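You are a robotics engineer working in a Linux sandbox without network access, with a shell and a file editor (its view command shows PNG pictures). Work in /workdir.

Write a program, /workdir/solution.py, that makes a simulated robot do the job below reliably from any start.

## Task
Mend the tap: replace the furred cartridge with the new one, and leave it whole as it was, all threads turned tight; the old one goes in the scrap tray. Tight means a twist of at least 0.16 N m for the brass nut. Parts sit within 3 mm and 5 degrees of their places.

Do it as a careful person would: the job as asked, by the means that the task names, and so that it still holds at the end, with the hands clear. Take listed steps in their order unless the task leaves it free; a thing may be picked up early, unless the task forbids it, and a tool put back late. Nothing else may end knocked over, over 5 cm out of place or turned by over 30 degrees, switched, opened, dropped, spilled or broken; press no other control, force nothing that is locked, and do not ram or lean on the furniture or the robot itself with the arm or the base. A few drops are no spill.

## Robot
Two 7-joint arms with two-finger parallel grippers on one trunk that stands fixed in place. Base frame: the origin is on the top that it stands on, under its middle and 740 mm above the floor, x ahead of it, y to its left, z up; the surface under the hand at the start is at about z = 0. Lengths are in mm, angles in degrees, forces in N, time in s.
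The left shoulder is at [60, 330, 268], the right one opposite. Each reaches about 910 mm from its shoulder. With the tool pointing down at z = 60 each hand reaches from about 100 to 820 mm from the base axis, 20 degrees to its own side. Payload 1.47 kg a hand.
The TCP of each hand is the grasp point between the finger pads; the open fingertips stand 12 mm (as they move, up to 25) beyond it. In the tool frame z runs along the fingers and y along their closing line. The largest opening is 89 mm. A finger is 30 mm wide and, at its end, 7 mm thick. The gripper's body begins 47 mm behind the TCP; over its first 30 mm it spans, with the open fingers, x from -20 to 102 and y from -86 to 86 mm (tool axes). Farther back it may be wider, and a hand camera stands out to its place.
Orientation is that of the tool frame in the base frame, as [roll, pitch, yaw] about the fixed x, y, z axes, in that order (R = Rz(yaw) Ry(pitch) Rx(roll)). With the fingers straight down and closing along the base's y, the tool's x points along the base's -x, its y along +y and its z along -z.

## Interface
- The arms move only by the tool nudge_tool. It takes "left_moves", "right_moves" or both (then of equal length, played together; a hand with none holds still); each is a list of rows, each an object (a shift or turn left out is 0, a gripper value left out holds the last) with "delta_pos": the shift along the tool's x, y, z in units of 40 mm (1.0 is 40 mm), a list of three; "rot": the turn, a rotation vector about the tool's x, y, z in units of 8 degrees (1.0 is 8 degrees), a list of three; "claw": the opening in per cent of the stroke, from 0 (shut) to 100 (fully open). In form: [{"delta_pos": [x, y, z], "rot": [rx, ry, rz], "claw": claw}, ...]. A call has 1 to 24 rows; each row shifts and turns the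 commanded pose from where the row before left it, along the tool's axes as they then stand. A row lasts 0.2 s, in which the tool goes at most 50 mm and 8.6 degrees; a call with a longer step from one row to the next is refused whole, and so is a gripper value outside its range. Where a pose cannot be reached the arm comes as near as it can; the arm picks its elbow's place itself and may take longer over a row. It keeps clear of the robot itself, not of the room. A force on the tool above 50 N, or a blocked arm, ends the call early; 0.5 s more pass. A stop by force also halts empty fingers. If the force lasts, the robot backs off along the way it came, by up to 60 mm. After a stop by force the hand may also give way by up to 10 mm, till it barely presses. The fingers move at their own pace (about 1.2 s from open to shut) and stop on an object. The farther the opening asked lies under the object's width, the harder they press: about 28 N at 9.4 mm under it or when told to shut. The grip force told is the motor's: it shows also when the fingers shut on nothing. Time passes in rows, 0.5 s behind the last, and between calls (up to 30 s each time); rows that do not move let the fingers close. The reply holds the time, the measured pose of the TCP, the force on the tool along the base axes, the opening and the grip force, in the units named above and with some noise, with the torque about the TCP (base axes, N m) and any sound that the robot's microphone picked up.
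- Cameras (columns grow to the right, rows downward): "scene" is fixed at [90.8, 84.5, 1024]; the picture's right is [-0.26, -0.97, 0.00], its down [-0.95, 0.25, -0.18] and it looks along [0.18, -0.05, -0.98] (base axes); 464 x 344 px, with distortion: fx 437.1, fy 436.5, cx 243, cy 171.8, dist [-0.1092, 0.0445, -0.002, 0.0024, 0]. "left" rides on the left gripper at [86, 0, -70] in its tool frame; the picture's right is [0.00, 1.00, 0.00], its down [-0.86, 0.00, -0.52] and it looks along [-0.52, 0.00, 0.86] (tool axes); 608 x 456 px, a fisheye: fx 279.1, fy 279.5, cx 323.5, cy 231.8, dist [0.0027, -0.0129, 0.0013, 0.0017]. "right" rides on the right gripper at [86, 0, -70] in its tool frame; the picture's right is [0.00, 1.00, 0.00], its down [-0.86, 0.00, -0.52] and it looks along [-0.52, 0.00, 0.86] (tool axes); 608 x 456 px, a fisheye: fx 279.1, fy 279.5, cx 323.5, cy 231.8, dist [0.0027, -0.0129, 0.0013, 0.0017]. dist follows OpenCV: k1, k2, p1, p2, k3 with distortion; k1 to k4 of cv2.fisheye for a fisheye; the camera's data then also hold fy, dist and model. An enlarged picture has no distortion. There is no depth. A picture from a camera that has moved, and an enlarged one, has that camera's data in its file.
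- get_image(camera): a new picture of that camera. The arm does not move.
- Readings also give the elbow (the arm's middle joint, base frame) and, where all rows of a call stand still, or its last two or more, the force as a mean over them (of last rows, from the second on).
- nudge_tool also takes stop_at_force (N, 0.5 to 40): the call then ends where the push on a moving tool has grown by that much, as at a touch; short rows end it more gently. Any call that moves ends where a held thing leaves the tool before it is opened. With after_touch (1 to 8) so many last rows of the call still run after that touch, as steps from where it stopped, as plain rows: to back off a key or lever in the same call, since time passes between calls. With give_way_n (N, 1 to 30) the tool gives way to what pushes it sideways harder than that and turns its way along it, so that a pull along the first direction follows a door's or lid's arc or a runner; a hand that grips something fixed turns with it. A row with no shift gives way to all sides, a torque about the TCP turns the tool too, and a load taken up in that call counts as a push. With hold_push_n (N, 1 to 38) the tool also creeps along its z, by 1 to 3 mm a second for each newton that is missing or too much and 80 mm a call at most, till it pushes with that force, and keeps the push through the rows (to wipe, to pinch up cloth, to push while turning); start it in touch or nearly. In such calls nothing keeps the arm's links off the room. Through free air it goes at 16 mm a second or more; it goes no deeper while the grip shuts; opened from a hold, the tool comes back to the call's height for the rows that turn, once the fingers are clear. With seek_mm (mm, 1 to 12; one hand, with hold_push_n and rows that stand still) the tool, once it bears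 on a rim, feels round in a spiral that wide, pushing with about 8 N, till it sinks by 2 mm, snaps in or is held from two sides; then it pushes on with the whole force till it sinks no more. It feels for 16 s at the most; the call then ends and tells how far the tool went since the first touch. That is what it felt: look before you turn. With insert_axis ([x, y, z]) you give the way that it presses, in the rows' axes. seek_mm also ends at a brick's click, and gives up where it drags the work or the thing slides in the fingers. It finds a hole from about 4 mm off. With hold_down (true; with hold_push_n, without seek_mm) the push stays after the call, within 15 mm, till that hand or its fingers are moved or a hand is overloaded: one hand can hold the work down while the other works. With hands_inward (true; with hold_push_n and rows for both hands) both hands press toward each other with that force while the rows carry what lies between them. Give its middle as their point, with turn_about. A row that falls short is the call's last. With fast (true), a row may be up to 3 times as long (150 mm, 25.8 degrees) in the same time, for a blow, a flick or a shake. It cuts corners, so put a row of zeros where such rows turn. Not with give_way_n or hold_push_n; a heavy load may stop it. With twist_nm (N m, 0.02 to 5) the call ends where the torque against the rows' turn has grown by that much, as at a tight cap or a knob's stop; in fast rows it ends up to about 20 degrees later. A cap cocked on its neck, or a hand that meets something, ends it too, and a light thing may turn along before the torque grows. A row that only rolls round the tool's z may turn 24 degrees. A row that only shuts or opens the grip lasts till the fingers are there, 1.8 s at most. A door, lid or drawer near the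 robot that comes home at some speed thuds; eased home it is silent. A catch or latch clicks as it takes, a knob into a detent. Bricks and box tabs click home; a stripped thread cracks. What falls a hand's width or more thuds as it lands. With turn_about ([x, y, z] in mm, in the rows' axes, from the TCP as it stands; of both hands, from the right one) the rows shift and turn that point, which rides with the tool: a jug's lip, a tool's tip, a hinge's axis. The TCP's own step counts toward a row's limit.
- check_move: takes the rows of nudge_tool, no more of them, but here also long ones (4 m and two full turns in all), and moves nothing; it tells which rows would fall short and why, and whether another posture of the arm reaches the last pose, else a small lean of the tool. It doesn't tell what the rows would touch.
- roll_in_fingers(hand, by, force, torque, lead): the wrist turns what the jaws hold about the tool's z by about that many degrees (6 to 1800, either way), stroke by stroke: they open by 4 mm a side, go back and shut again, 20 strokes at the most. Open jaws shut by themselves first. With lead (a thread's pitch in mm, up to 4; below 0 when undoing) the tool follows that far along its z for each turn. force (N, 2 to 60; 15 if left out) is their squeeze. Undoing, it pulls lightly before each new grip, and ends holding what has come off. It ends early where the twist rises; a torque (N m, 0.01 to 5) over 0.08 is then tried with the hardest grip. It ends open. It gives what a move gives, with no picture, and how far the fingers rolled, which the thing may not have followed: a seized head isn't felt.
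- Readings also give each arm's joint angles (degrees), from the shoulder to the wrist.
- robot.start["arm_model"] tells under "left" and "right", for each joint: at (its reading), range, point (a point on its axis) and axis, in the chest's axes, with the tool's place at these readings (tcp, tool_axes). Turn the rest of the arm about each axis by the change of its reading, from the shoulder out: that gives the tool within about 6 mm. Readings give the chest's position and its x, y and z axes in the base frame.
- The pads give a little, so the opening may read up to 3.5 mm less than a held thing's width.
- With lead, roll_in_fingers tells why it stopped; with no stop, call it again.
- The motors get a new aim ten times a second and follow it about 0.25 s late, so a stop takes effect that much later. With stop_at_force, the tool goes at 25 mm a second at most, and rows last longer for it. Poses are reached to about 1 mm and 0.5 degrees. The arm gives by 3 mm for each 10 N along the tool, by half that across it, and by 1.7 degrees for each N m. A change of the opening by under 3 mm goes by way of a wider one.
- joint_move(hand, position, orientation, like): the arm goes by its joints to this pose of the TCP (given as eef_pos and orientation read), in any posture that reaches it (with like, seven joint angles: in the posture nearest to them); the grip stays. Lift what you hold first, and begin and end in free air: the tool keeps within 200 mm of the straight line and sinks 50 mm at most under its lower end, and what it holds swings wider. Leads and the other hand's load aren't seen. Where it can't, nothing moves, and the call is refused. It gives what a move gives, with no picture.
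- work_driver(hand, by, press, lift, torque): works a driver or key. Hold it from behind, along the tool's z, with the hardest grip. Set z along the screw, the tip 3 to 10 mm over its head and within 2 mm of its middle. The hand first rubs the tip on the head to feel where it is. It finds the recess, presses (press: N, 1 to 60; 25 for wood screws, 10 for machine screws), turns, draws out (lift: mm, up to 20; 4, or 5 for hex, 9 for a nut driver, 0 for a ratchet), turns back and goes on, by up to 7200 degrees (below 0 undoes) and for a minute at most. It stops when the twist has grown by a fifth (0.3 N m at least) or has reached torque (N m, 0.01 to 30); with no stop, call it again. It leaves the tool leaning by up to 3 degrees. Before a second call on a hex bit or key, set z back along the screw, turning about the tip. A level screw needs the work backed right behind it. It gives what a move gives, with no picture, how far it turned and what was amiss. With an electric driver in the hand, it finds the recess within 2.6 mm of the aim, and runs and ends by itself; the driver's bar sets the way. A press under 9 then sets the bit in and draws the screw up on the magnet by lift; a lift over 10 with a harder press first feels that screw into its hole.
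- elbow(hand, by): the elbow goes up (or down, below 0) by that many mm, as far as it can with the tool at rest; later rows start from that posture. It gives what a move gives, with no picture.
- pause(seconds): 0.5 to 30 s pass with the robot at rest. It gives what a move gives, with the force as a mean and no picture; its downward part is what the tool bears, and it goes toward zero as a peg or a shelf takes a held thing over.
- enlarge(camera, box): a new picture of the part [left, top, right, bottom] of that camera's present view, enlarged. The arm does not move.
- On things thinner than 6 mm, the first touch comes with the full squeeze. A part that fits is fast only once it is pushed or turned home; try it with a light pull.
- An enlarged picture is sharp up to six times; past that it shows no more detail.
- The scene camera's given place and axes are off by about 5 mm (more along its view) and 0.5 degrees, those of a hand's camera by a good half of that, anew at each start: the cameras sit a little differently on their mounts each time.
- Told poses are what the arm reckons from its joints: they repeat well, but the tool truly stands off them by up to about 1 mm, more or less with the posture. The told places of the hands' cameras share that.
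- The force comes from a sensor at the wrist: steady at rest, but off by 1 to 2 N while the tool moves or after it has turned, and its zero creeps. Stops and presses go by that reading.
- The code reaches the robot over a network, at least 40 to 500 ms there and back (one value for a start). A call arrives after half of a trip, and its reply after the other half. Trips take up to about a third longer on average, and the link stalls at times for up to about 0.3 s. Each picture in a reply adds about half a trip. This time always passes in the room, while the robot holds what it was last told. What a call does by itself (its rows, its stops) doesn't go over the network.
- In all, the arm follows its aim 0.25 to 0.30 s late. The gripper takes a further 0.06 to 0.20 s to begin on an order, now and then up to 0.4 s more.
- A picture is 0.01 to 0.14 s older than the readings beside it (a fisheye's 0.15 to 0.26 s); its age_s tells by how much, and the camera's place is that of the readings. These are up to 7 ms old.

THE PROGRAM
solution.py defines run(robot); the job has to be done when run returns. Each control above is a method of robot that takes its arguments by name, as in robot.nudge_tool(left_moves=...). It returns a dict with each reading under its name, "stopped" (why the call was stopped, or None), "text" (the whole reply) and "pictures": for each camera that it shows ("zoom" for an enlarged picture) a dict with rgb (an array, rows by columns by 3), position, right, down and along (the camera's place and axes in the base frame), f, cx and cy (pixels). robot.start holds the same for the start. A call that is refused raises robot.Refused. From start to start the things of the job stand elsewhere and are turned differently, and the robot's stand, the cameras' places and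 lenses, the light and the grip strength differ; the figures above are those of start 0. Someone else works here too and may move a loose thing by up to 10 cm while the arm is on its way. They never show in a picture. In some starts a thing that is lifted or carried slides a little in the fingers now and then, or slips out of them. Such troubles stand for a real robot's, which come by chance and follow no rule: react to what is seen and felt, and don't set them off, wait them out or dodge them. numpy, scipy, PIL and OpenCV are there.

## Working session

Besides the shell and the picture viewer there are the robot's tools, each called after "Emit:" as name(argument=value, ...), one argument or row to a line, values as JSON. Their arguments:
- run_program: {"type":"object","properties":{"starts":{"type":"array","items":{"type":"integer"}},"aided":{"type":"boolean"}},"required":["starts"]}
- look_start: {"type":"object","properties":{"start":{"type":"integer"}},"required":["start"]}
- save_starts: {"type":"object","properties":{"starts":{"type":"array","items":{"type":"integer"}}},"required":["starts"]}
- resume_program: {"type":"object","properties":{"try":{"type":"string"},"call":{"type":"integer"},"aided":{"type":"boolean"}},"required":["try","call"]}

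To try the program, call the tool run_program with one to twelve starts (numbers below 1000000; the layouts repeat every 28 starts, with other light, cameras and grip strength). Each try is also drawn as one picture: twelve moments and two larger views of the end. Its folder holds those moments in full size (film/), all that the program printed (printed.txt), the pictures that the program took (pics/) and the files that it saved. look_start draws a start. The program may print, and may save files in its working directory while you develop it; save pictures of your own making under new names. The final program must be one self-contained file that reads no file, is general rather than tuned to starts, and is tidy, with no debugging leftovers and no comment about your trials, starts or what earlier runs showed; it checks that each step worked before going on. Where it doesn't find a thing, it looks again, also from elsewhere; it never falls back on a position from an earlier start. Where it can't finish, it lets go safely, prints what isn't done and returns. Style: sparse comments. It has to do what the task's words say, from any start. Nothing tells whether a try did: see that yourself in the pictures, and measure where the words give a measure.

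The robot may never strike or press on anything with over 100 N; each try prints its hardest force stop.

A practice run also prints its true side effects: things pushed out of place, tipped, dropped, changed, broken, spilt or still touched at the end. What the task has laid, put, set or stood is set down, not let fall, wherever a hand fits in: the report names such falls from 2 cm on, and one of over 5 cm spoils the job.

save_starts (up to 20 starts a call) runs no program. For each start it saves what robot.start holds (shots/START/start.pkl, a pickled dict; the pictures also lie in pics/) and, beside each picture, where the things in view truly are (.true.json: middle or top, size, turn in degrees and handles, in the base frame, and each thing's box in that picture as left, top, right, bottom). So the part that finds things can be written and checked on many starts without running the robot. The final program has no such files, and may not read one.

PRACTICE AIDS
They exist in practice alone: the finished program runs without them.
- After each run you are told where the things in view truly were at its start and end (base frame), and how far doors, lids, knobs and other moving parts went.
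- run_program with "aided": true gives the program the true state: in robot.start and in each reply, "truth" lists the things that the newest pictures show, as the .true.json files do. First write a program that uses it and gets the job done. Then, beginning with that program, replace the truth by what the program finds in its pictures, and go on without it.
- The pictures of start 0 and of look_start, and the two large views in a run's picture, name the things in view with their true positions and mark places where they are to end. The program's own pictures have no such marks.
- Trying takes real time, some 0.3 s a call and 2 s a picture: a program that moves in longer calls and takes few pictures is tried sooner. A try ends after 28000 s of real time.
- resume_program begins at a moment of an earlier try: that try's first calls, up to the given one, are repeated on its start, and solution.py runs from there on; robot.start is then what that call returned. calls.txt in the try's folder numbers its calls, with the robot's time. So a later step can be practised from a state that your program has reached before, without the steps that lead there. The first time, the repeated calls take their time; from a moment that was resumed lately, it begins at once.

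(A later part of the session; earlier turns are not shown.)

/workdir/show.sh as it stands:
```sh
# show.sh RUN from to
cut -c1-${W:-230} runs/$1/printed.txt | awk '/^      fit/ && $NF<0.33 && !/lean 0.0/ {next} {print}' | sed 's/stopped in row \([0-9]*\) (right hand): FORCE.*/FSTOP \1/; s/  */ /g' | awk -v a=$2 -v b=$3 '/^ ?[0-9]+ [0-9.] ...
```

```bash
cd /workdir; sh show.sh 018_start1 118 226
```

```text
118 205.2 r [ 418.6 -204.4 261.9] e [-1.4 -0.4 0.59] yaw 75.3 lean 0.1 F [ 0.6 0.5 -1.4] M [-0.05 0.03 0.06] w 47.2 J7 -59 
 BARE True (array([ 420., -204., 0.]), 35.75)
120 206.7 r [ 418.6 -204.4 261.9] e [-1.4 -0.4 0.59] yaw 75.3 lean 0.1 F [ 0.7 0.6 -1.1] M [-0.07 0.05 0.06] w 47.2 J7 -59 
121 209.1 r [ 419.6 -204.6 96.3] e [-0.4 -0.6 -0.01] yaw 75.3 lean 0.1 F [ 0.8 0.5 -1.2] M [-0.05 0.05 0.06] w 47.2 J7 -57 
 fit n=122 pos [ 419.89 -206.53 59.22] lean 0.0 yaw 75.3 match 0.79
 HELD nut True [-1.71 -0.76 36.95] [ 0.16 -0.54 0.02] true [420.0, -205.0, 76.0] yaw -112.0 tilt 0 @209
123 211.2 r [ 420.4 -203.5 50.6] e [-0.58 -0.66 -0.37] yaw 75.3 lean 0.4 F [ 0.7 0.5 -1.3] M [-0.05 0.04 0.06] w 47.2 J7 -54 
124 213.9 r [ 420.9 -203.1 37.2] e [-0.08 -0.26 14.23] yaw 75.3 lean 0.4 F [-0.2 -0.1 0.2] M [0.01 0.02 0.01] w 47.2 J7 -53 FSTOP 11
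125 215.2 r [ 420.9 -203.1 37.2] e [0. 0. 0.] yaw 75.3 lean 0.4 F [-0.1 -0.1 0. ] M [ 0.02 -0.01 -0.01] w 62.8 J7 -53 
## take furred cartridge cpu 10
126 217.4 r [ 420.6 -203.9 244.4] e [-0.3 -0.8 -0.6] yaw 75.3 lean 0.4 F [ 0. -0.2 -0.2] M [ 0.03 -0.01 -0.01] w 62.8 J7 -59 
127 220.9 r [265.2 131.4 251. ] e [0.31 0.32 2. ] yaw 75.1 lean 0.1 F [-0.3 -0.2 0.1] M [ 0.04 -0.04 0. ] w 58.9 J7 -5 
 fit n=128 pos [265.08 130.44 116.81] lean 0.2 yaw 75.4 match 0.60
 SEEN furred cartridge [265.11 130.59 158.81] true [265.0, 131.0, 159.0] yaw -104.0 tilt 0 @221
129 222.2 r [266.1 130.6 251.2] e [1.02 0.16 1.2 ] yaw 75.1 lean 0.1 F [-0.1 -0.1 0.1] M [ 0.02 -0.01 -0.01] w 58.9 J7 -5 
130 223.7 r [265. 130.2 235.8] e [-0.08 -0.24 0.99] yaw 75.7 lean 0.1 F [ 0.1 -0.1 0.1] M [ 0.03 0.01 -0.01] w 58.9 J7 -5 
131 227.5 r [265.8 131. 164.9] e [0.72 0.56 0.19] yaw 75.7 lean 0.1 F [-0.3 0.2 -0.2] M [-0.04 -0.04 0.01] w 58.9 J7 -2 
132 229.2 r [265.5 131.2 165. ] e [0.24 0.62 0.24] yaw 75.3 lean 0.1 F [-1. 0.6 0.3] M [-0.02 -0.02 -0.01] w 34.7 J7 -1 
133 231.0 r [265. 130.5 187. ] e [-0.26 -0.08 -0.19] yaw 75.3 lean 0.1 F [ 0.1 -0.2 -0.7] M [0.03 0.01 0. ] w 34.7 J7 -3 
134 232.9 r [265.5 130.4 272.9] e [ 0.24 -0.18 -0.29] yaw 75.3 lean 0.1 F [ 0.1 -0.1 -0.4] M [ 0.01 0.02 -0.01] w 34.7 J7 -6 
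## scrap furred cartridge cpu 11
136 235.9 r [333.3 -94.9 273. ] e [-0.11 -0.07 -0.19] yaw 62.7 lean 0.4 F [ 0.1 0.1 -0.4] M [-0.01 0.02 0. ] w 34.7 J7 -31 
 TRAY [332. -94. 8.] 180.0 1.7017269395067791
138 238.6 r [332.7 -93.5 120. ] e [ 0.13 -0.15 -0.19] yaw 62.8 lean 0.4 F [ 0.1 0. -0.5] M [0.01 0.01 0. ] w 34.7 J7 -28 
 fit n=139 pos [332.87 -94.31 71.25] lean 0.3 yaw 62.8 match 0.60
 HELD furred cartridge True [-0.78 -0.74 48.47] [ 0.07 -0.01 -0.07] true [333.0, -93.0, 114.0] yaw -116.0 tilt 0 @239
140 240.7 r [332.6 -93.5 74.1] e [-0.36 0.13 -0.37] yaw 62.8 lean 0.2 F [ 0.1 -0.4 -0.4] M [0.06 0.01 0.01] w 34.7 J7 -24 
141 243.5 r [333.3 -93. 60.2] e [ 0.34 0.63 13.73] yaw 62.8 lean 0.2 F [-0.1 -0.1 0.5] M [ 0. -0.01 0. ] w 34.7 J7 -22 FSTOP 11
142 244.8 r [332.6 -93.7 60.1] e [-0.7 -0.7 -0.1] yaw 62.8 lean 0.2 F [-0.1 0.2 -0.3] M [-0.02 -0.01 0. ] w 50.7 J7 -23 
143 246.8 r [333.4 -93.1 145.3] e [ 0.1 -0.1 0.1] yaw 62.8 lean 0.2 F [-0.2 0.1 -0.2] M [ 0. -0.02 0. ] w 50.7 J7 -29 
 fit n=144 pos [333.3 -94.17 11.57] lean 0.0 yaw 62.9 match 0.65
 SEEN furred cartridge [333.31 -94.1 53.57] true [333.0, -93.0, 54.0] yaw -116.0 tilt 0 @247
145 249.1 r [333.3 -94.1 245.1] e [-0.1 -1. 0.1] yaw 62.7 lean 0.2 F [-0.2 0.2 -0.1] M [-0.04 -0.02 0. ] w 50.7 J7 -30 
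 TRAY [332. -94. 8.] 180.0 0.0
## take new cartridge cpu 12
148 252.3 r [113.6 -57.8 244.6] e [-0.15 0.38 -0.4 ] yaw 1.5 lean 0.1 F [ 0. 0.1 -0.2] M [-0.01 -0.01 0.02] w 50.7 J7 41 
149 254.6 r [113.7 -57. 132.7] e [-0.05 1.18 -0.3 ] yaw 1.5 lean 0.1 F [-0.2 0.1 0. ] M [-0.01 -0.04 0.01] w 58.9 J7 39 
 fit n=150 pos [136.86 -57.87 16.62] lean 90.1 yaw 2.6 match 0.66
 SEEN new cartridge [ 94.88 -59.08 16.56] true [95.0, -58.0, 17.0] yaw -88.0 tilt 90 @255
## stand_up new cartridge cpu 12
151 255.9 r [114.2 -57.9 132.9] e [-0.67 0.6 -0.03] yaw 1.5 lean 0.1 F [-0.3 0.3 -0.1] M [-0.05 -0.04 0.02] w 58.9 J7 39 
152 257.8 r [114.9 -57.8 68.6] e [0.03 0.7 0.48] yaw 1.5 lean 0.2 F [-0.2 0. 0. ] M [ 0. -0.04 0.01] w 58.9 J7 36 
153 260.8 r [114.5 -57.5 28.4] e [-0.37 1. 0.91] yaw 1.6 lean 0.2 F [0. 0. 0.2] M [ 0. -0.01 0. ] w 58.9 J7 44 
154 262.2 r [114.6 -57.5 28.4] e [-0.18 0.75 0.68] yaw 1.5 lean 0.2 F [0.2 0.1 0.2] M [0.02 0.01 0.01] w 33.9 J7 44 
155 265.3 r [114.7 -58.5 244.9] e [-0.08 -0.25 -0.1 ] yaw 1.5 lean 0.2 F [ 0.2 0.1 -0.6] M [-0.02 0.04 0. ] w 33.9 J7 46 
158 270.9 r [ 341.9 -374.5 245.1] e [0.21 0.25 0.1 ] yaw -104.9 lean 0.1 F [-0.2 0.1 -0.6] M [-0.03 0. -0.03] w 33.9 J7 86 
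159 273.4 r [ 342.1 -373.9 88.1] e [ 0.41 0.85 -0.27] yaw -104.9 lean 0.1 F [-0.4 0.2 -0.4] M [-0.03 -0.03 -0.02] w 33.9 J7 87 
 fit n=160 pos [ 336.59 -395.76 76.93] lean 90.3 yaw -124.3 match 0.72
 HELD new cartridge True [21.77 -0.61 11.04] [-127.44 -0.3 -126.84] true [348.0, -355.0, 77.0] yaw 165.0 tilt 90 @273
161 275.4 r [ 342. -374.4 42.8] e [1.07 0.43 0.15] yaw -104.9 lean 0.1 F [ 0. 0. -0.3] M [-0.02 0.02 -0.02] w 33.9 J7 88 
162 278.2 r [ 341.9 -374.2 28.6] e [ 0.97 0.63 13.95] yaw -104.9 lean 0.1 F [-0.2 -0.1 0.4] M [ 0.02 -0.04 0. ] w 33.9 J7 90 FSTOP 11
163 279.4 r [ 341.9 -374.2 28.6] e [0. 0. 0.] yaw -104.9 lean 0.1 F [-0.1 0.1 0. ] M [-0.02 -0.01 0. ] w 50.3 J7 90 
164 281.7 r [ 341.8 -374.9 245.1] e [-0.1 -0.7 0.1] yaw -104.9 lean 0.1 F [-0.2 -0.1 -0.4] M [ 0. -0.03 0. ] w 50.3 J7 86 
165 287.2 r [ 344.9 -363.4 245. ] e [0.36 0.72 0. ] yaw 74.7 lean 20.0 F [0.1 0. 0.1] M [-0.01 -0.01 0.01] w 50.3 J7 -60 
166 288.0 r [ 344.8 -363.5 244.9] e [ 0.26 0.62 -0.1 ] yaw 75.2 lean 20.0 F [ 0. -0.4 0. ] M [ 0.06 -0.01 0. ] w 50.3 J7 -60 
167 290.5 r [ 344.4 -364.3 100.7] e [-0.14 -0.18 -0.3 ] yaw 75.0 lean 19.8 F [ 0.1 0. -0.1] M [0. 0. 0.] w 59.3 J7 -51 
 fit n=168 pos [ 336.36 -397.05 16.39] lean 90.4 yaw -90.6 match 0.74
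 SEEN new cartridge [ 347.35 -356.5 16.11] true [347.0, -355.0, 17.0] yaw 165.0 tilt 90 @290
169 291.8 r [ 344.9 -365.2 101.1] e [-0.09 -0. 0.2 ] yaw 75.0 lean 19.8 F [ 0. 0. -0.2] M [-0.02 -0.01 0. ] w 59.3 J7 -51 
170 293.2 r [ 344.6 -365.1 69.4] e [-0.39 0.1 0.4 ] yaw 75.0 lean 19.9 F [ 0.1 -0.4 -0.1] M [ 0.05 -0.01 0. ] w 59.3 J7 -47 
171 295.7 r [ 344.6 -365. 31.2] e [-0.39 0.2 0.2 ] yaw 75.0 lean 19.9 F [0.1 0.1 0. ] M [-0.02 0.01 -0.01] w 59.3 J7 -42 
172 297.4 r [ 344.2 -365. 30.9] e [-0.69 0.15 -0.15] yaw 75.0 lean 19.9 F [-0.2 0.1 0.3] M [ 0. -0.02 0. ] w 34.3 J7 -42 
173 299.4 r [ 345.4 -365.3 140.7] e [ 0.51 -0.15 -0.35] yaw 75.0 lean 19.9 F [-0.1 0.2 -0.7] M [-0.03 -0.02 0. ] w 34.3 J7 -54 
174 302.9 r [ 333.3 -410.5 142.7] e [ 0.46 -0.42 -0.3 ] yaw 74.7 lean 69.8 F [ 0. 0.7 -1.1] M [ 0.03 -0.01 -0.05] w 34.3 J7 -132 
175 304.7 r [ 332.1 -409.1 93. ] e [0.03 0.67 0.02] yaw 74.8 lean 70.1 F [-0.1 0.7 -0.9] M [ 0.01 0. -0.05] w 34.3 J7 -134 
 fit n=176 pos [ 336.25 -395.64 61.57] lean 0.0 yaw 74.8 match 0.68
 HELD new cartridge True [-25.66 -0.8 23.73] [ 0.13 -70.17 0.26] true [336.0, -396.0, 103.0] yaw -139.0 tilt 0 @305
177 306.8 r [ 333.3 -410. 45.9] e [-0.17 0.38 -0.3 ] yaw 74.9 lean 70.1 F [ 0.2 0.7 -0.9] M [ 0. 0.01 -0.02] w 34.3 J7 -137 
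178 309.8 r [ 333.5 -410. 31.8] e [ 0.03 0.38 13.6 ] yaw 74.9 lean 70.1 F [-0.1 -0.1 0.5] M [ 0.03 -0.03 -0.02] w 34.3 J7 -137 FSTOP 12
179 311.0 r [ 333.5 -410. 31.7] e [ 0. 0. -0.1] yaw 74.9 lean 70.1 F [-0.1 -0.1 0. ] M [ 0.01 -0.01 -0.02] w 50.3 J7 -137 
180 312.1 r [ 333.5 -410. 31.7] e [ 0. 0. -0.1] yaw 74.9 lean 70.1 F [-0.1 0.1 0. ] M [-0.01 -0.01 -0.02] w 59.3 J7 -137 
181 314.1 r [ 318.7 -465.7 51.9] e [-0.31 -1.18 -0.32] yaw 74.8 lean 70.1 F [-0.1 0.3 -0.2] M [ 0.02 -0.01 -0.03] w 59.3 J7 -136 
182 316.0 r [ 317.8 -465.2 191.6] e [-0.9 0.5 -0.3] yaw 75.6 lean 70.1 F [ 0.2 0. -0.2] M [0.03 0.01 0.01] w 59.3 J7 -133 
183 319.0 r [ 318.3 -464.9 244.8] e [ 0.05 0.55 -0.2 ] yaw 74.9 lean 0.1 F [-0.3 -0.4 0.1] M [ 0.06 -0.06 0.01] w 59.3 J7 -90 
185 320.8 r [ 335.9 -396. 244.7] e [-0.29 0.66 -0.3 ] yaw 74.9 lean 0.1 F [-0.1 -0.2 0.2] M [ 0.02 -0.04 0.01] w 59.3 J7 -80 
186 323.1 r [ 336.4 -396.1 133.4] e [0.21 0.56 0.4 ] yaw 74.9 lean 0.2 F [-0.2 -0.4 0. ] M [ 0.06 -0.03 0.01] w 59.3 J7 -80 
 fit n=187 pos [ 337.29 -398.08 -0.03] lean 0.0 yaw 75.0 match 0.80
 SEEN new cartridge [ 337.32 -397.92 41.98] true [337.0, -397.0, 42.0] yaw -139.0 tilt 0 @323
188 324.4 r [ 337.4 -398.1 133.7] e [ 0.11 -0.02 0.6 ] yaw 74.9 lean 0.2 F [-0.1 -0.4 0. ] M [ 0.05 -0.02 0. ] w 59.3 J7 -81 
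189 325.8 r [ 337.2 -398. 118.3] e [-0.09 0.08 0.31] yaw 74.9 lean 0.2 F [-0.1 -0.4 0.2] M [ 0.06 -0.02 0.01] w 59.3 J7 -81 
190 329.7 r [ 337. -398. 48.2] e [-0.29 0.08 0.33] yaw 74.9 lean 0.2 F [0. 0.3 0.1] M [-0.04 -0.01 0.01] w 59.3 J7 -82 
191 331.4 r [ 337. -397.9 48.3] e [-0.22 0.16 0.35] yaw 74.9 lean 0.2 F [0. 0.2 0.4] M [-0.02 0.02 0. ] w 34.3 J7 -82 
192 334.4 r [ 336.6 -397.4 272.8] e [-0.62 0.66 -0.53] yaw 74.9 lean 0.2 F [ 0. 0. -0.7] M [-0.01 -0.01 0.01] w 34.3 J7 -81 
## mount new cartridge cpu 14
193 338.7 r [257.8 107.1 271.4] e [-0.48 0.04 -1.93] yaw 75.3 lean 0.2 F [ 0.1 -0.1 -0.5] M [0.01 0.02 0. ] w 34.3 J7 -9 
 fit n=194 pos [258.49 106.64 222.49] lean 0.2 yaw 75.4 match 0.62
 HELD new cartridge True [-0.22 -0.76 48.6 ] [ 0.09 0.04 -0.08] true [258.0, 108.0, 265.0] yaw -138.0 tilt 0 @339
 fit n=195 pos [265.18 130.85 -0.48] lean 0.0 yaw 75.4 match 0.71
 TAP [265.18 130.85 -0. ] 75.4
196 341.1 r [264.7 130.9 272. ] e [-1.21 -0.02 -0.85] yaw 75.3 lean 0.2 F [ 0. 0.1 -0.6] M [-0.02 -0.01 0. ] w 34.3 J7 -4 
197 345.6 r [265.6 130.5 186.9] e [-0.31 -0.42 -0.7 ] yaw 75.3 lean 0.2 F [ 0.1 0.1 -0.5] M [-0.02 0.02 0.01] w 34.3 J7 -1 
198 347.5 r [264.9 131.1 180.4] e [-1.01 0.18 18.8 ] yaw 75.3 lean 0.2 F [-0.4 -0.3 -0.6] M [0.06 0. 0. ] w 34.3 J7 0 FSTOP 6
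199 355.4 r [264. 130.1 165.3] e [ -0.9 -1. -15.1] yaw 75.5 lean 1.2 F [-0.3 -0.3 0.8] M [-0.02 0.02 0. ] w 34.3 J7 0 the right tool went since the first touch: [-0.9, -1.1, 0.1] | stopped in row 2 (right hand): it sank an
 LOWER new cartridge True [-1.91 -0.82 -0.3 ]
200 356.6 r [263.9 130.1 165.3] e [-0.1 0. 0. ] yaw 75.5 lean 1.1 F [0. 0.2 0. ] M [-0.03 0. -0.01] w 50.3 J7 0 
201 359.1 r [263.5 130.5 251.7] e [-0.5 0.4 -0.3] yaw 75.5 lean 1.1 F [ 0.1 0. -0.2] M [ 0. 0.02 -0.01] w 50.3 J7 -4 
 fit n=202 pos [264.99 130.17 117.04] lean 0.3 yaw 75.4 match 0.63
 SEEN new cartridge [265.01 130.41 159.04] true [264.0, 131.0, 159.0] yaw -138.0 tilt 0 @359
## take nut cpu 15
204 362.7 r [ 421. -205.1 244.2] e [ 1.03 -0.67 -0.8 ] yaw 75.3 lean 0.1 F [ 0.1 0. -0.2] M [0. 0.02 0. ] w 50.3 J7 -60 
205 364.9 r [ 420.3 -204.1 132.8] e [ 0.33 0.33 -0.2 ] yaw 75.3 lean 0.1 F [-0.2 0. -0.1] M [ 0. -0.02 0. ] w 71.4 J7 -58 
 fit n=206 pos [ 421.04 -204.86 -0.17] lean 0.0 yaw 75.3 match 0.87
 SEEN nut [ 421.05 -204.81 16.33] true [421.0, -204.0, 17.0] yaw -112.0 tilt 0 @365
207 366.2 r [ 421.2 -204.9 132.7] e [ 0.16 -0.04 -0.23] yaw 75.3 lean 0.1 F [-0.1 0.1 -0.1] M [-0.02 -0.03 -0.01] w 71.4 J7 -58 
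208 368.1 r [ 421.4 -204.6 67.2] e [0.36 0.26 0.37] yaw 75.3 lean 0.1 F [ 0.1 -0.2 0.1] M [0.03 0.01 0. ] w 71.4 J7 -56 
209 370.3 r [ 421.3 -204.6 36.3] e [0.26 0.26 0.16] yaw 75.3 lean 0.1 F [0. 0. 0.1] M [-0.01 0. -0.01] w 71.4 J7 -53 
210 372.3 r [ 421.2 -204.6 36.3] e [0.09 0.2 0.12] yaw 75.3 lean 0.2 F [-0.1 0.2 0.1] M [-0.01 -0.01 -0.01] w 47.2 J7 -53 
211 375.4 r [ 421.2 -204.3 261.5] e [0.09 0.5 0.03] yaw 75.3 lean 0.2 F [-0.2 0.2 -1.5] M [-0.03 -0.03 -0.01] w 47.2 J7 -61 
## mount nut cpu 15
212 378.8 r [258.7 106.2 260.7] e [-0.35 -0.72 -0.77] yaw 75.3 lean 0.2 F [ 0. -0.1 -1.4] M [0.01 0. 0. ] w 47.2 J7 -9 
 fit n=213 pos [259.17 106.06 224.05] lean 0.0 yaw 75.3 match 0.76
 HELD nut True [-0.12 -0.66 36.45] [-0.1 -0.39 0.03] true [259.0, 107.0, 241.0] yaw -112.0 tilt 0 @379
 fit n=214 pos [265.05 130.31 -0.22] lean 0.0 yaw 75.4 match 0.55
 TAP [265.05 130.31 -0. ] 75.4
215 381.5 r [265. 129.8 260.7] e [-0.72 -0.19 -0.58] yaw 75.3 lean 0.2 F [-0.2 -0.1 -1.5] M [ 0.01 -0.03 -0.01] w 47.2 J7 -4 
216 385.6 r [264.8 130.5 180.6] e [-0.92 0.51 -0.85] yaw 75.3 lean 0.2 F [ 0. 0.2 -1. ] M [-0.03 0. 0.01] w 46.8 J7 -1 
217 387.4 r [264.2 130.7 172.7] e [-1.52 0.71 12.85] yaw 75.4 lean 0.2 F [ 0.3 1.1 -2.6] M [0.03 0.05 0.01] w 46.8 J7 0 FSTOP 6
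218 404.6 r [264.5 126.7 171.4] e [ 0.3 -4. -1.3] yaw 71.2 lean 0.6 F [1.5 2.1 6.5] M [-0.12 0.01 -0.01] w 46.8 J7 2 the right tool went since the first touch: [0.2, -4.1, -1.4]
 LOWER nut False [-1.22 -3.29 7.55]
 !! moved mixer tap [276.0, 173.0, 72.0] [271.0, 165.0, 145.0] 4
 !! moved new cartridge [265.0, 127.0, 159.0] [263.0, 124.0, 235.0] 4
219 409.8 r [263.1 123.1 250.3] e [-1.4 -3.6 -6.15] yaw 71.8 lean 0.3 F [ 0.2 0. -22.5] M [-0.03 0.02 -0.01] w 46.8 J7 -2 
 !! moved mixer tap [271.0, 165.0, 145.0] [265.0, 150.0, 157.0] 3
 !! moved new cartridge [263.0, 124.0, 235.0] [260.0, 107.0, 247.0] 3
220 411.4 r [259.1 106.9 261.6] e [-0.33 1.1 0.15] yaw 75.0 lean 0.2 F [ 0.2 0. -22.6] M [-0.03 0.01 0. ] w 46.8 J7 -9 
 fit n=221 pos [259.37 105.29 219.47] lean 0.0 yaw 74.9 match 0.34
 fit n=221 pos [259.24 104.54 219.54] lean 5.6 yaw 74.8 match 0.40
 HELD nut False [-0.12 -0.66 36.45] [-0.1 -0.39 0.03] true [259.0, 107.0, 236.0] yaw -116.0 tilt 3 @411
## park nut cpu 17
 !! moved mixer tap [265.0, 150.0, 157.0] [316.0, 47.0, 81.0] 10
 !! moved new cartridge [260.0, 107.0, 247.0] [291.0, 3.0, 167.0] 9
 !! moved tap lever [348.0, 28.0, 18.0] [365.0, -34.0, 18.0] 8
 !! moved furred cartridge [332.0, -101.0, 54.0] [337.0, -128.0, 54.0] 0
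 !! moved scrap tray [330.0, -101.0, 22.0] [335.0, -135.0, 22.0] 0
223 414.8 r [316.9 5.5 276.5] e [-103.77 209.81 15.05] yaw 75.1 lean 1.8 F [-0.2 -0.1 -0.7] M [-0.02 -0.05 0. ] w 7.4 J7 -30 stopped in row 5 (right hand): the held thing left the tool; the commanded pose is now the measur
nut: it slipped out of the fingers; trying again
## let_go cpu 18
224 417.5 r [313.5 6.1 272.6] e [-3.4 0.6 -3.9] yaw 75.4 lean 1.8 F [ 0.2 0.1 -0.1] M [-0.01 0.04 0. ] w 60.1 J7 -30 
225 418.4 r [313.5 5.9 272.4] e [-3.4 0.4 -4.1] yaw 75.4 lean 1.8 F [ 0.2 0.4 -0.1] M [-0.06 0.03 0. ] w 60.1 J7 -30 
## take nut cpu 18
```

```bash
cd /workdir; sh show.sh 018_start4 205 270 | cut -c1-200; echo ...; sh show.sh 018_start4 380 392 | cut -c1-200
```

```text
206 386.3 r [144.6 144.2 132.3] e [ 0.07 0.04 -0.43] yaw 119.7 lean 0.1 F [0.2 0.1 0. ] M [-0.02 0.02 0.01] w 71.1 J7 -31 
207 388.2 r [144.8 144.7 67.4] e [0.27 0.54 0.44] yaw 120.0 lean 0.1 F [0.1 0.1 0. ] M [-0.02 0.02 0.01] w 71.1 J7 -26 
208 390.6 r [144.2 144.8 35.9] e [-0.33 0.64 -0.37] yaw 120.0 lean 0.1 F [ 0. -0.1 -0.1] M [ 0.01 -0.01 0. ] w 71.1 J7 -23 
209 392.7 r [144.2 144.6 36. ] e [-0.24 0.28 -0.17] yaw 120.0 lean 0.1 F [ 0. -0.2 0. ] M [ 0.05 0.01 -0.01] w 47.6 J7 -23 
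210 396.0 r [145.6 144.3 260.5] e [ 1.16 -0.02 -0.54] yaw 120.0 lean 0.1 F [ 0.1 -0.2 -1.6] M [ 0.03 0. -0.01] w 47.6 J7 -39 
## mount nut cpu 15
211 399.0 r [362.1 56.5 260.2] e [ 0.23 0.3 -0.84] yaw 109.6 lean 0.0 F [ 0. 0. -1.3] M [ 0. -0.02 0. ] w 47.6 J7 -56 
 fit n=212 pos [362.22 55.83 223.99] lean 0.0 yaw 109.5 match 0.74
 HELD nut True [-0.36 -0.37 36.3 ] [-0.17 -0.14 0.16] true [362.0, 56.0, 241.0] yaw -27.0 tilt 0 @399
 fit n=213 pos [353.31 78.67 -0.23] lean 0.0 yaw 109.1 match 0.59
 TAP [353.31 78.67 -0. ] 109.1
214 402.0 r [353.5 80. 260.6] e [-0.17 0.92 -0.23] yaw 109.2 lean 0.0 F [ 0.1 -0.3 -1.4] M [0.05 0. 0. ] w 47.6 J7 -52 
215 406.2 r [353.5 79.3 180.6] e [-0.17 0.22 -0.71] yaw 109.1 lean 0.1 F [ 0.2 0.1 -1.2] M [-0.01 0.03 0.01] w 47.6 J7 -50 
216 408.6 r [353.6 79.6 167.9] e [-0.07 0.52 8.19] yaw 109.2 lean 0.0 F [ 0.4 0.5 -2.3] M [ 0.06 -0.03 0. ] w 47.6 J7 -49 FSTOP 8
 LOWER nut True [-0.07 0.52 4.19]
## tighten cpu 15
217 410.0 r [353.6 79.6 167.9] e [0. 0. 0.] yaw 109.2 lean 0.0 F [-0.1 -0.2 0.2] M [ 0.03 -0.01 -0.01] w 61.9 J7 -49 
218 410.9 r [353.3 78.7 167.8] e [-0.01 0.03 -0.11] yaw 109.2 lean 0.0 F [-0.1 -0.2 0. ] M [ 0.03 -0.02 -0.01] w 61.9 J7 -49 
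219 412.5 r [353.4 79.2 168.3] e [0.1 0.5 0.5] yaw -170.1 lean 0.5 F [0.3 1.1 0. ] M [-0.17 0.05 -0.04] w 61.9 J7 -129 
220 414.6 r [353.5 79.2 168.1] e [0.2 0.5 0.3] yaw -170.3 lean 0.4 F [ 1.2 4.5 -0.3] M [-0.25 0.02 -0.07] w 47.3 J7 -128 
221 415.8 r [353.5 79.2 168.1] e [0.2 0.5 1.5] yaw -170.3 lean 0.4 F [0.7 3.5 1. ] M [-0.24 0.05 -0.08] w 47.3 J7 -128 
222 419.1 r [353.4 79.5 168.1] e [0.1 0.8 2.5] yaw 131.8 lean 0.4 F [0.2 1. 0.7] M [ 0.18 -0.01 0. ] w 47.3 J7 -72 stopped in row 7 (right hand): the torque grew by the amount asked; the commanded pos
223 420.2 r [353.4 79.5 168.1] e [0. 0. 0.] yaw 129.0 lean 0.4 F [ 0.3 -0.5 0.5] M [0.16 0.02 0.06] w 47.3 J7 -69 
224 421.4 r [353.4 79.5 168.1] e [0. 0. 0.] yaw 126.1 lean 0.4 F [ 0.3 -0.9 0.3] M [ 0.17 -0.01 0.05] w 47.3 J7 -66 
225 422.6 r [353.4 79.5 168.1] e [0. 0. 0.] yaw 122.8 lean 0.4 F [ 0.4 -0.9 0.2] M [0.17 0. 0.08] w 47.3 J7 -63 
226 423.8 r [353.4 79.5 168. ] e [ 0. 0. -0.1] yaw 120.0 lean 0.4 F [ 0. -1. 0.2] M [ 0.2 -0.03 0.06] w 47.3 J7 -60 
227 425.1 r [353.4 79.5 168. ] e [ 0. 0. -0.1] yaw 116.9 lean 0.4 F [ 0. -1. 0.2] M [ 0.21 -0.01 0.05] w 47.3 J7 -57 
228 426.3 r [353.4 79.5 168. ] e [ 0. 0. -0.1] yaw 113.8 lean 0.4 F [-0.1 -0.8 0.1] M [ 0.19 -0.02 0.07] w 47.3 J7 -54 
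229 427.4 r [353.4 79.5 168. ] e [ 0. 0. -0.1] yaw 111.1 lean 0.4 F [ 0.1 -1.1 0.2] M [ 0.18 -0.02 0.06] w 47.3 J7 -51 
230 428.6 r [353.5 79.5 168. ] e [ 0.1 0. -0.1] yaw 108.1 lean 0.4 F [ 0.2 -1.5 0.4] M [ 0.21 -0.04 0.06] w 47.3 J7 -48 
231 429.8 r [353.5 79.5 168. ] e [ 0.1 0. -0.1] yaw 104.8 lean 0.4 F [ 0.2 -1.4 0.3] M [ 0.23 -0.05 0.07] w 47.3 J7 -45 
232 431.0 r [353.5 79.5 168. ] e [ 0.1 0. -0.1] yaw 101.9 lean 0.4 F [ 0.2 -1.5 0.4] M [ 0.27 -0.02 0.07] w 47.3 J7 -42 
233 432.1 r [353.5 79.5 168. ] e [ 0.1 0. -0.1] yaw 99.2 lean 0.4 F [-0.2 -1.3 0.4] M [ 0.24 -0.05 0.06] w 47.3 J7 -39 
234 433.3 r [353.5 79.5 168. ] e [ 0.1 0. -0.1] yaw 95.8 lean 0.5 F [-0.1 -1.2 0.5] M [ 0.23 -0.01 0.08] w 47.3 J7 -36 
235 434.5 r [353.5 79.5 167.9] e [ 0.1 0. -0.2] yaw 92.9 lean 0.5 F [-0.1 -1.6 0.3] M [ 0.26 -0.19 0.08] w 47.3 J7 -34 
236 435.7 r [353.5 79.6 167.9] e [ 0.1 0.1 -0.2] yaw 90.0 lean 0.3 F [ 0.2 -1.5 0.2] M [ 0.26 -0.05 0.09] w 47.3 J7 -30 
237 437.0 r [353.5 79.6 167.9] e [ 0.1 0.1 -0.2] yaw 89.9 lean 0.3 F [-0.1 -1.4 0.2] M [ 0.25 -0.06 0.05] w 61.5 J7 -30 
238 438.0 r [353.4 78.4 166.6] e [ 0.09 -0.27 -0.31] yaw 89.9 lean 0.3 F [-0.1 -1.5 0.1] M [ 0.27 -0.04 0.05] w 61.5 J7 -30 
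239 439.8 r [353.7 78.7 166.6] e [0.3 0.3 0. ] yaw -170.9 lean 0.2 F [ 0.5 -0.1 0.1] M [0.04 0.05 0. ] w 61.5 J7 -127 
240 441.7 r [353.2 79.3 166.6] e [-0.2 0.9 0. ] yaw -171.0 lean 0.1 F [0.1 0. 0.2] M [0.02 0.03 0.02] w 47.6 J7 -127 
241 445.9 r [353.5 79.8 166.3] e [0.1 1.4 0.7] yaw 103.0 lean 0.1 F [-0.1 -1.2 0.4] M [ 0.24 -0.05 0.01] w 47.6 J7 -43 stopped in row 10 (right hand): the torque grew by the amount asked; the commande
242 447.1 r [353.5 79.8 166.5] e [0. 0. 0.2] yaw 100.1 lean 0.1 F [-0.1 -1.2 0.6] M [ 0.21 -0.05 0.06] w 47.6 J7 -40 
243 448.2 r [353.5 79.8 166.5] e [0. 0. 0.2] yaw 97.2 lean 0.1 F [-0.1 -1.1 0.5] M [ 0.22 -0.03 0.07] w 47.6 J7 -37 
244 449.4 r [353.5 79.8 166.5] e [0. 0. 0.2] yaw 94.0 lean 0.1 F [-0.4 -1.3 0.4] M [ 0.23 -0.09 0.07] w 47.6 J7 -34 
245 450.6 r [353.6 79.8 166.4] e [0.1 0. 0.1] yaw 90.9 lean 0.1 F [-0.1 -1.3 0.4] M [ 0.21 -0.08 0.07] w 47.6 J7 -31 
246 451.8 r [353.6 79.8 166.4] e [0.1 0. 0.1] yaw 88.0 lean 0.1 F [ 0.1 -1.5 0.5] M [ 0.22 -0.09 0.07] w 47.6 J7 -28 
247 452.9 r [353.6 79.8 166.4] e [0.1 0. 0.1] yaw 85.1 lean 0.1 F [ 0. -1.4 0.5] M [ 0.21 -0.09 0.07] w 47.6 J7 -25 
248 454.1 r [353.6 79.8 166.4] e [0.1 0. 0.1] yaw 82.2 lean 0.1 F [-0.2 -1.3 0.3] M [ 0.23 -0.08 0.07] w 47.6 J7 -23 
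249 455.3 r [353.6 79.8 166.4] e [0.1 0. 0.1] yaw 79.2 lean 0.1 F [-0.4 -1.3 0.5] M [ 0.24 -0.09 0.07] w 47.6 J7 -20 
250 456.4 r [353.7 79.7 166.4] e [ 0.2 -0.1 0.1] yaw 76.0 lean 0.1 F [-0.3 -1.4 0.4] M [ 0.24 -0.07 0.08] w 47.6 J7 -17 
251 457.6 r [353.7 79.7 166.4] e [ 0.2 -0.1 0.1] yaw 73.1 lean 0.1 F [-0.3 -1.3 0.3] M [ 0.23 -0.09 0.07] w 47.6 J7 -14 
252 458.8 r [353.7 79.7 166.4] e [ 0.2 -0.1 0.1] yaw 69.8 lean 0.1 F [-0.1 -1.5 0.6] M [ 0.23 -0.09 0.08] w 47.6 J7 -10 
253 460.0 r [353.7 79.7 166.4] e [ 0.2 -0.1 0.1] yaw 66.9 lean 0.1 F [ 0.2 -1.7 0.3] M [ 0.26 -0.08 0.08] w 47.6 J7 -8 
254 461.1 r [353.8 79.7 166.3] e [ 0.3 -0.1 0. ] yaw 64.1 lean 0.1 F [-0.1 -1.6 0.6] M [ 0.25 -0.1 0.08] w 47.6 J7 -5 
255 462.3 r [353.8 79.7 166.3] e [ 0.3 -0.1 0. ] yaw 61.2 lean 0.1 F [-0.4 -1.3 0.6] M [ 0.23 -0.09 0.09] w 47.6 J7 -2 
256 463.7 r [353.8 79.7 166.3] e [ 0.3 -0.1 0. ] yaw 60.9 lean 0.1 F [-0.3 -1.5 0.5] M [ 0.23 -0.1 0.05] w 61.9 J7 -2 
257 464.7 r [353.5 78.6 166.2] e [ 0.19 -0.07 0.29] yaw 60.9 lean 0.1 F [-0.2 -1.5 0.5] M [ 0.25 -0.08 0.05] w 61.9 J7 -2 
258 466.6 r [353. 78.5 165.9] e [-0.5 -0.1 -0.3] yaw -171.2 lean 0.1 F [0. 0.3 0.3] M [-0.03 -0.01 0. ] w 61.9 J7 -127 
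259 468.5 r [353.3 79.1 166.2] e [-0.2 0.5 0. ] yaw -171.4 lean 0.0 F [1.4 3.2 0.4] M [-0.06 0.01 -0.02] w 47.3 J7 -127 
260 472.6 r [353.3 79.6 165.8] e [-0.2 1. 0.6] yaw 105.5 lean 0.1 F [-0.1 -0.6 0.1] M [ 0.2 -0.04 0.01] w 47.3 J7 -45 stopped in row 9 (right hand): the torque grew by the amount asked; the commanded 
261 473.7 r [353.3 79.6 165.8] e [0. 0. 0.] yaw 102.7 lean 0.1 F [ 0. -1.1 -0.1] M [ 0.21 -0.05 0.07] w 47.3 J7 -43 
262 474.9 r [353.4 79.6 165.8] e [0.1 0. 0. ] yaw 99.7 lean 0.1 F [-0.2 -0.9 -0.1] M [ 0.18 -0.07 0.08] w 47.3 J7 -40 
263 476.1 r [353.4 79.6 165.7] e [ 0.1 0. -0.1] yaw 96.9 lean 0.2 F [-0.3 -1.2 0. ] M [ 0.23 -0.05 0.07] w 47.3 J7 -37 
264 477.3 r [353.4 79.6 165.7] e [ 0.1 0. -0.1] yaw 93.8 lean 0.2 F [-0.2 -1.1 0. ] M [ 0.21 -0.03 0.08] w 47.3 J7 -34 
265 478.5 r [353.4 79.6 165.7] e [ 0.1 0. -0.1] yaw 90.8 lean 0.3 F [-0.3 -1.5 0.2] M [ 0.26 -0.08 0.08] w 47.3 J7 -31 
266 479.6 r [353.4 79.6 165.7] e [ 0.1 0. -0.1] yaw 87.8 lean 0.3 F [ 0.1 -1.5 0. ] M [ 0.22 -0.05 0.06] w 47.3 J7 -28 
267 480.9 r [353.4 79.6 165.7] e [ 0.1 0. -0.1] yaw 85.0 lean 0.3 F [ 0.2 -1.7 -0.1] M [ 0.25 -0.06 0.09] w 47.3 J7 -25 
268 482.1 r [353.4 79.6 165.7] e [ 0.1 0. -0.1] yaw 81.6 lean 0.3 F [ 0. -1.4 0. ] M [ 0.22 -0.08 0.08] w 47.3 J7 -22 
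269 483.3 r [353.4 79.6 165.7] e [ 0.1 0. -0.1] yaw 78.8 lean 0.3 F [-0.4 -1.3 0. ] M [ 0.24 -0.1 0.04] w 47.3 J7 -19 
270 484.4 r [353.5 79.6 165.7] e [ 0.2 0. -0.1] yaw 75.9 lean 0.3 F [-0.5 -1.5 0.1] M [ 0.26 -0.09 0.09] w 47.3 J7 -16 
...
380 639.7 r [353.5 79.3 163.4] e [0.1 0. 0. ] yaw 106.5 lean 0.2 F [-0.1 -1.1 0.4] M [ 0.17 -0.05 0.03] w 47.3 J7 -46 
381 640.9 r [353.5 79.3 163.3] e [ 0.1 0. -0.1] yaw 103.1 lean 0.2 F [ 0.1 -1.4 0.1] M [ 0.21 -0.07 0.07] w 47.3 J7 -43 
382 642.1 r [353.5 79.3 163.3] e [ 0.1 0. -0.1] yaw 100.2 lean 0.2 F [ 0.1 -1.3 0.2] M [ 0.22 -0.04 0.07] w 47.3 J7 -40 
383 643.2 r [353.5 79.4 163.3] e [ 0.1 0.1 -0.1] yaw 97.4 lean 0.2 F [-0.2 -1.4 0.3] M [ 0.24 -0.06 0.05] w 47.3 J7 -37 
384 644.4 r [353.6 79.4 163.3] e [ 0.2 0.1 -0.1] yaw 94.4 lean 0.2 F [-0.2 -1.1 0.2] M [ 0.22 -0.05 0.06] w 47.3 J7 -34 
385 645.6 r [353.6 79.4 163.3] e [ 0.2 0.1 -0.1] yaw 91.4 lean 0.2 F [-0.4 -1.2 0.3] M [ 0.23 -0.08 0.07] w 47.3 J7 -31 
386 646.8 r [353.6 79.4 163.3] e [ 0.2 0.1 -0.1] yaw 88.3 lean 0.2 F [-0.1 -1.4 0.4] M [ 0.23 -0.05 0.07] w 47.3 J7 -28 
387 648.0 r [353.6 79.4 163.3] e [ 0.2 0.1 -0.1] yaw 85.2 lean 0.2 F [ 0. -1.5 0.5] M [ 0.23 -0.08 0.07] w 47.3 J7 -25 
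388 649.1 r [353.6 79.4 163.3] e [ 0.2 0.1 -0.1] yaw 82.3 lean 0.3 F [ 0. -1.5 0.2] M [ 0.22 -0.07 0.08] w 47.3 J7 -22 
nut: the nut does not draw tight; trying again
## let_go cpu 16
 !! moved mixer tap [337.0, 124.0, 72.0] [330.0, 113.0, 72.0] 0
 !! moved new cartridge [353.0, 78.0, 159.0] [345.0, 68.0, 159.0] 0
389 651.4 r [355.2 83.9 238.5] e [ 1.8 4.6 -22.8] yaw 82.4 lean 1.8 F [ 0.1 -1.8 -0.9] M [ 0.26 -0.03 0.04] w 10.9 J7 -24 stopped in row 8 (right hand): the held thing left the tool; the commanded pos
Stopped: it slipped out of the fingers. Not done: fit the nut, fit the shroud, fit the lever, fit the cap
## let_go cpu 16
390 653.6 r [355.3 84. 237.7] e [ 0.1 0.1 -0.8] yaw 82.4 lean 1.9 F [-0.3 -1.3 0.2] M [ 0.22 -0.08 0.05] w 59.5 J7 -24 
391 655.0 r [355.2 83.6 244.9] e [ 0. -0.3 -0.1] yaw 82.4 lean 1.9 F [-0.2 -1.3 -0.1] M [ 0.23 -0.08 0.05] w 59.5 J7 -24 
392 656.8 r [354.8 83.5 314.7] e [-0.4 -0.1 -0.2] yaw 82.4 lean 1.9 F [-0.1 -1.2 0.1] M [ 0.23 -0.06 0.04] w 59.5 J7 -25 
388 nut: the nut does not draw tight; trying again
389 !! moved mixer tap [337.0, 124.0, 72.0] [330.0, 113.0, 72.0] 0
389 !! moved new cartridge [353.0, 78.0, 159.0] [345.0, 68.0, 159.0] 0
389 Stopped: it slipped out of the fingers. Not done: fit the nut, fit the shroud, fit the lever, fit the cap
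END 392 656.8
```

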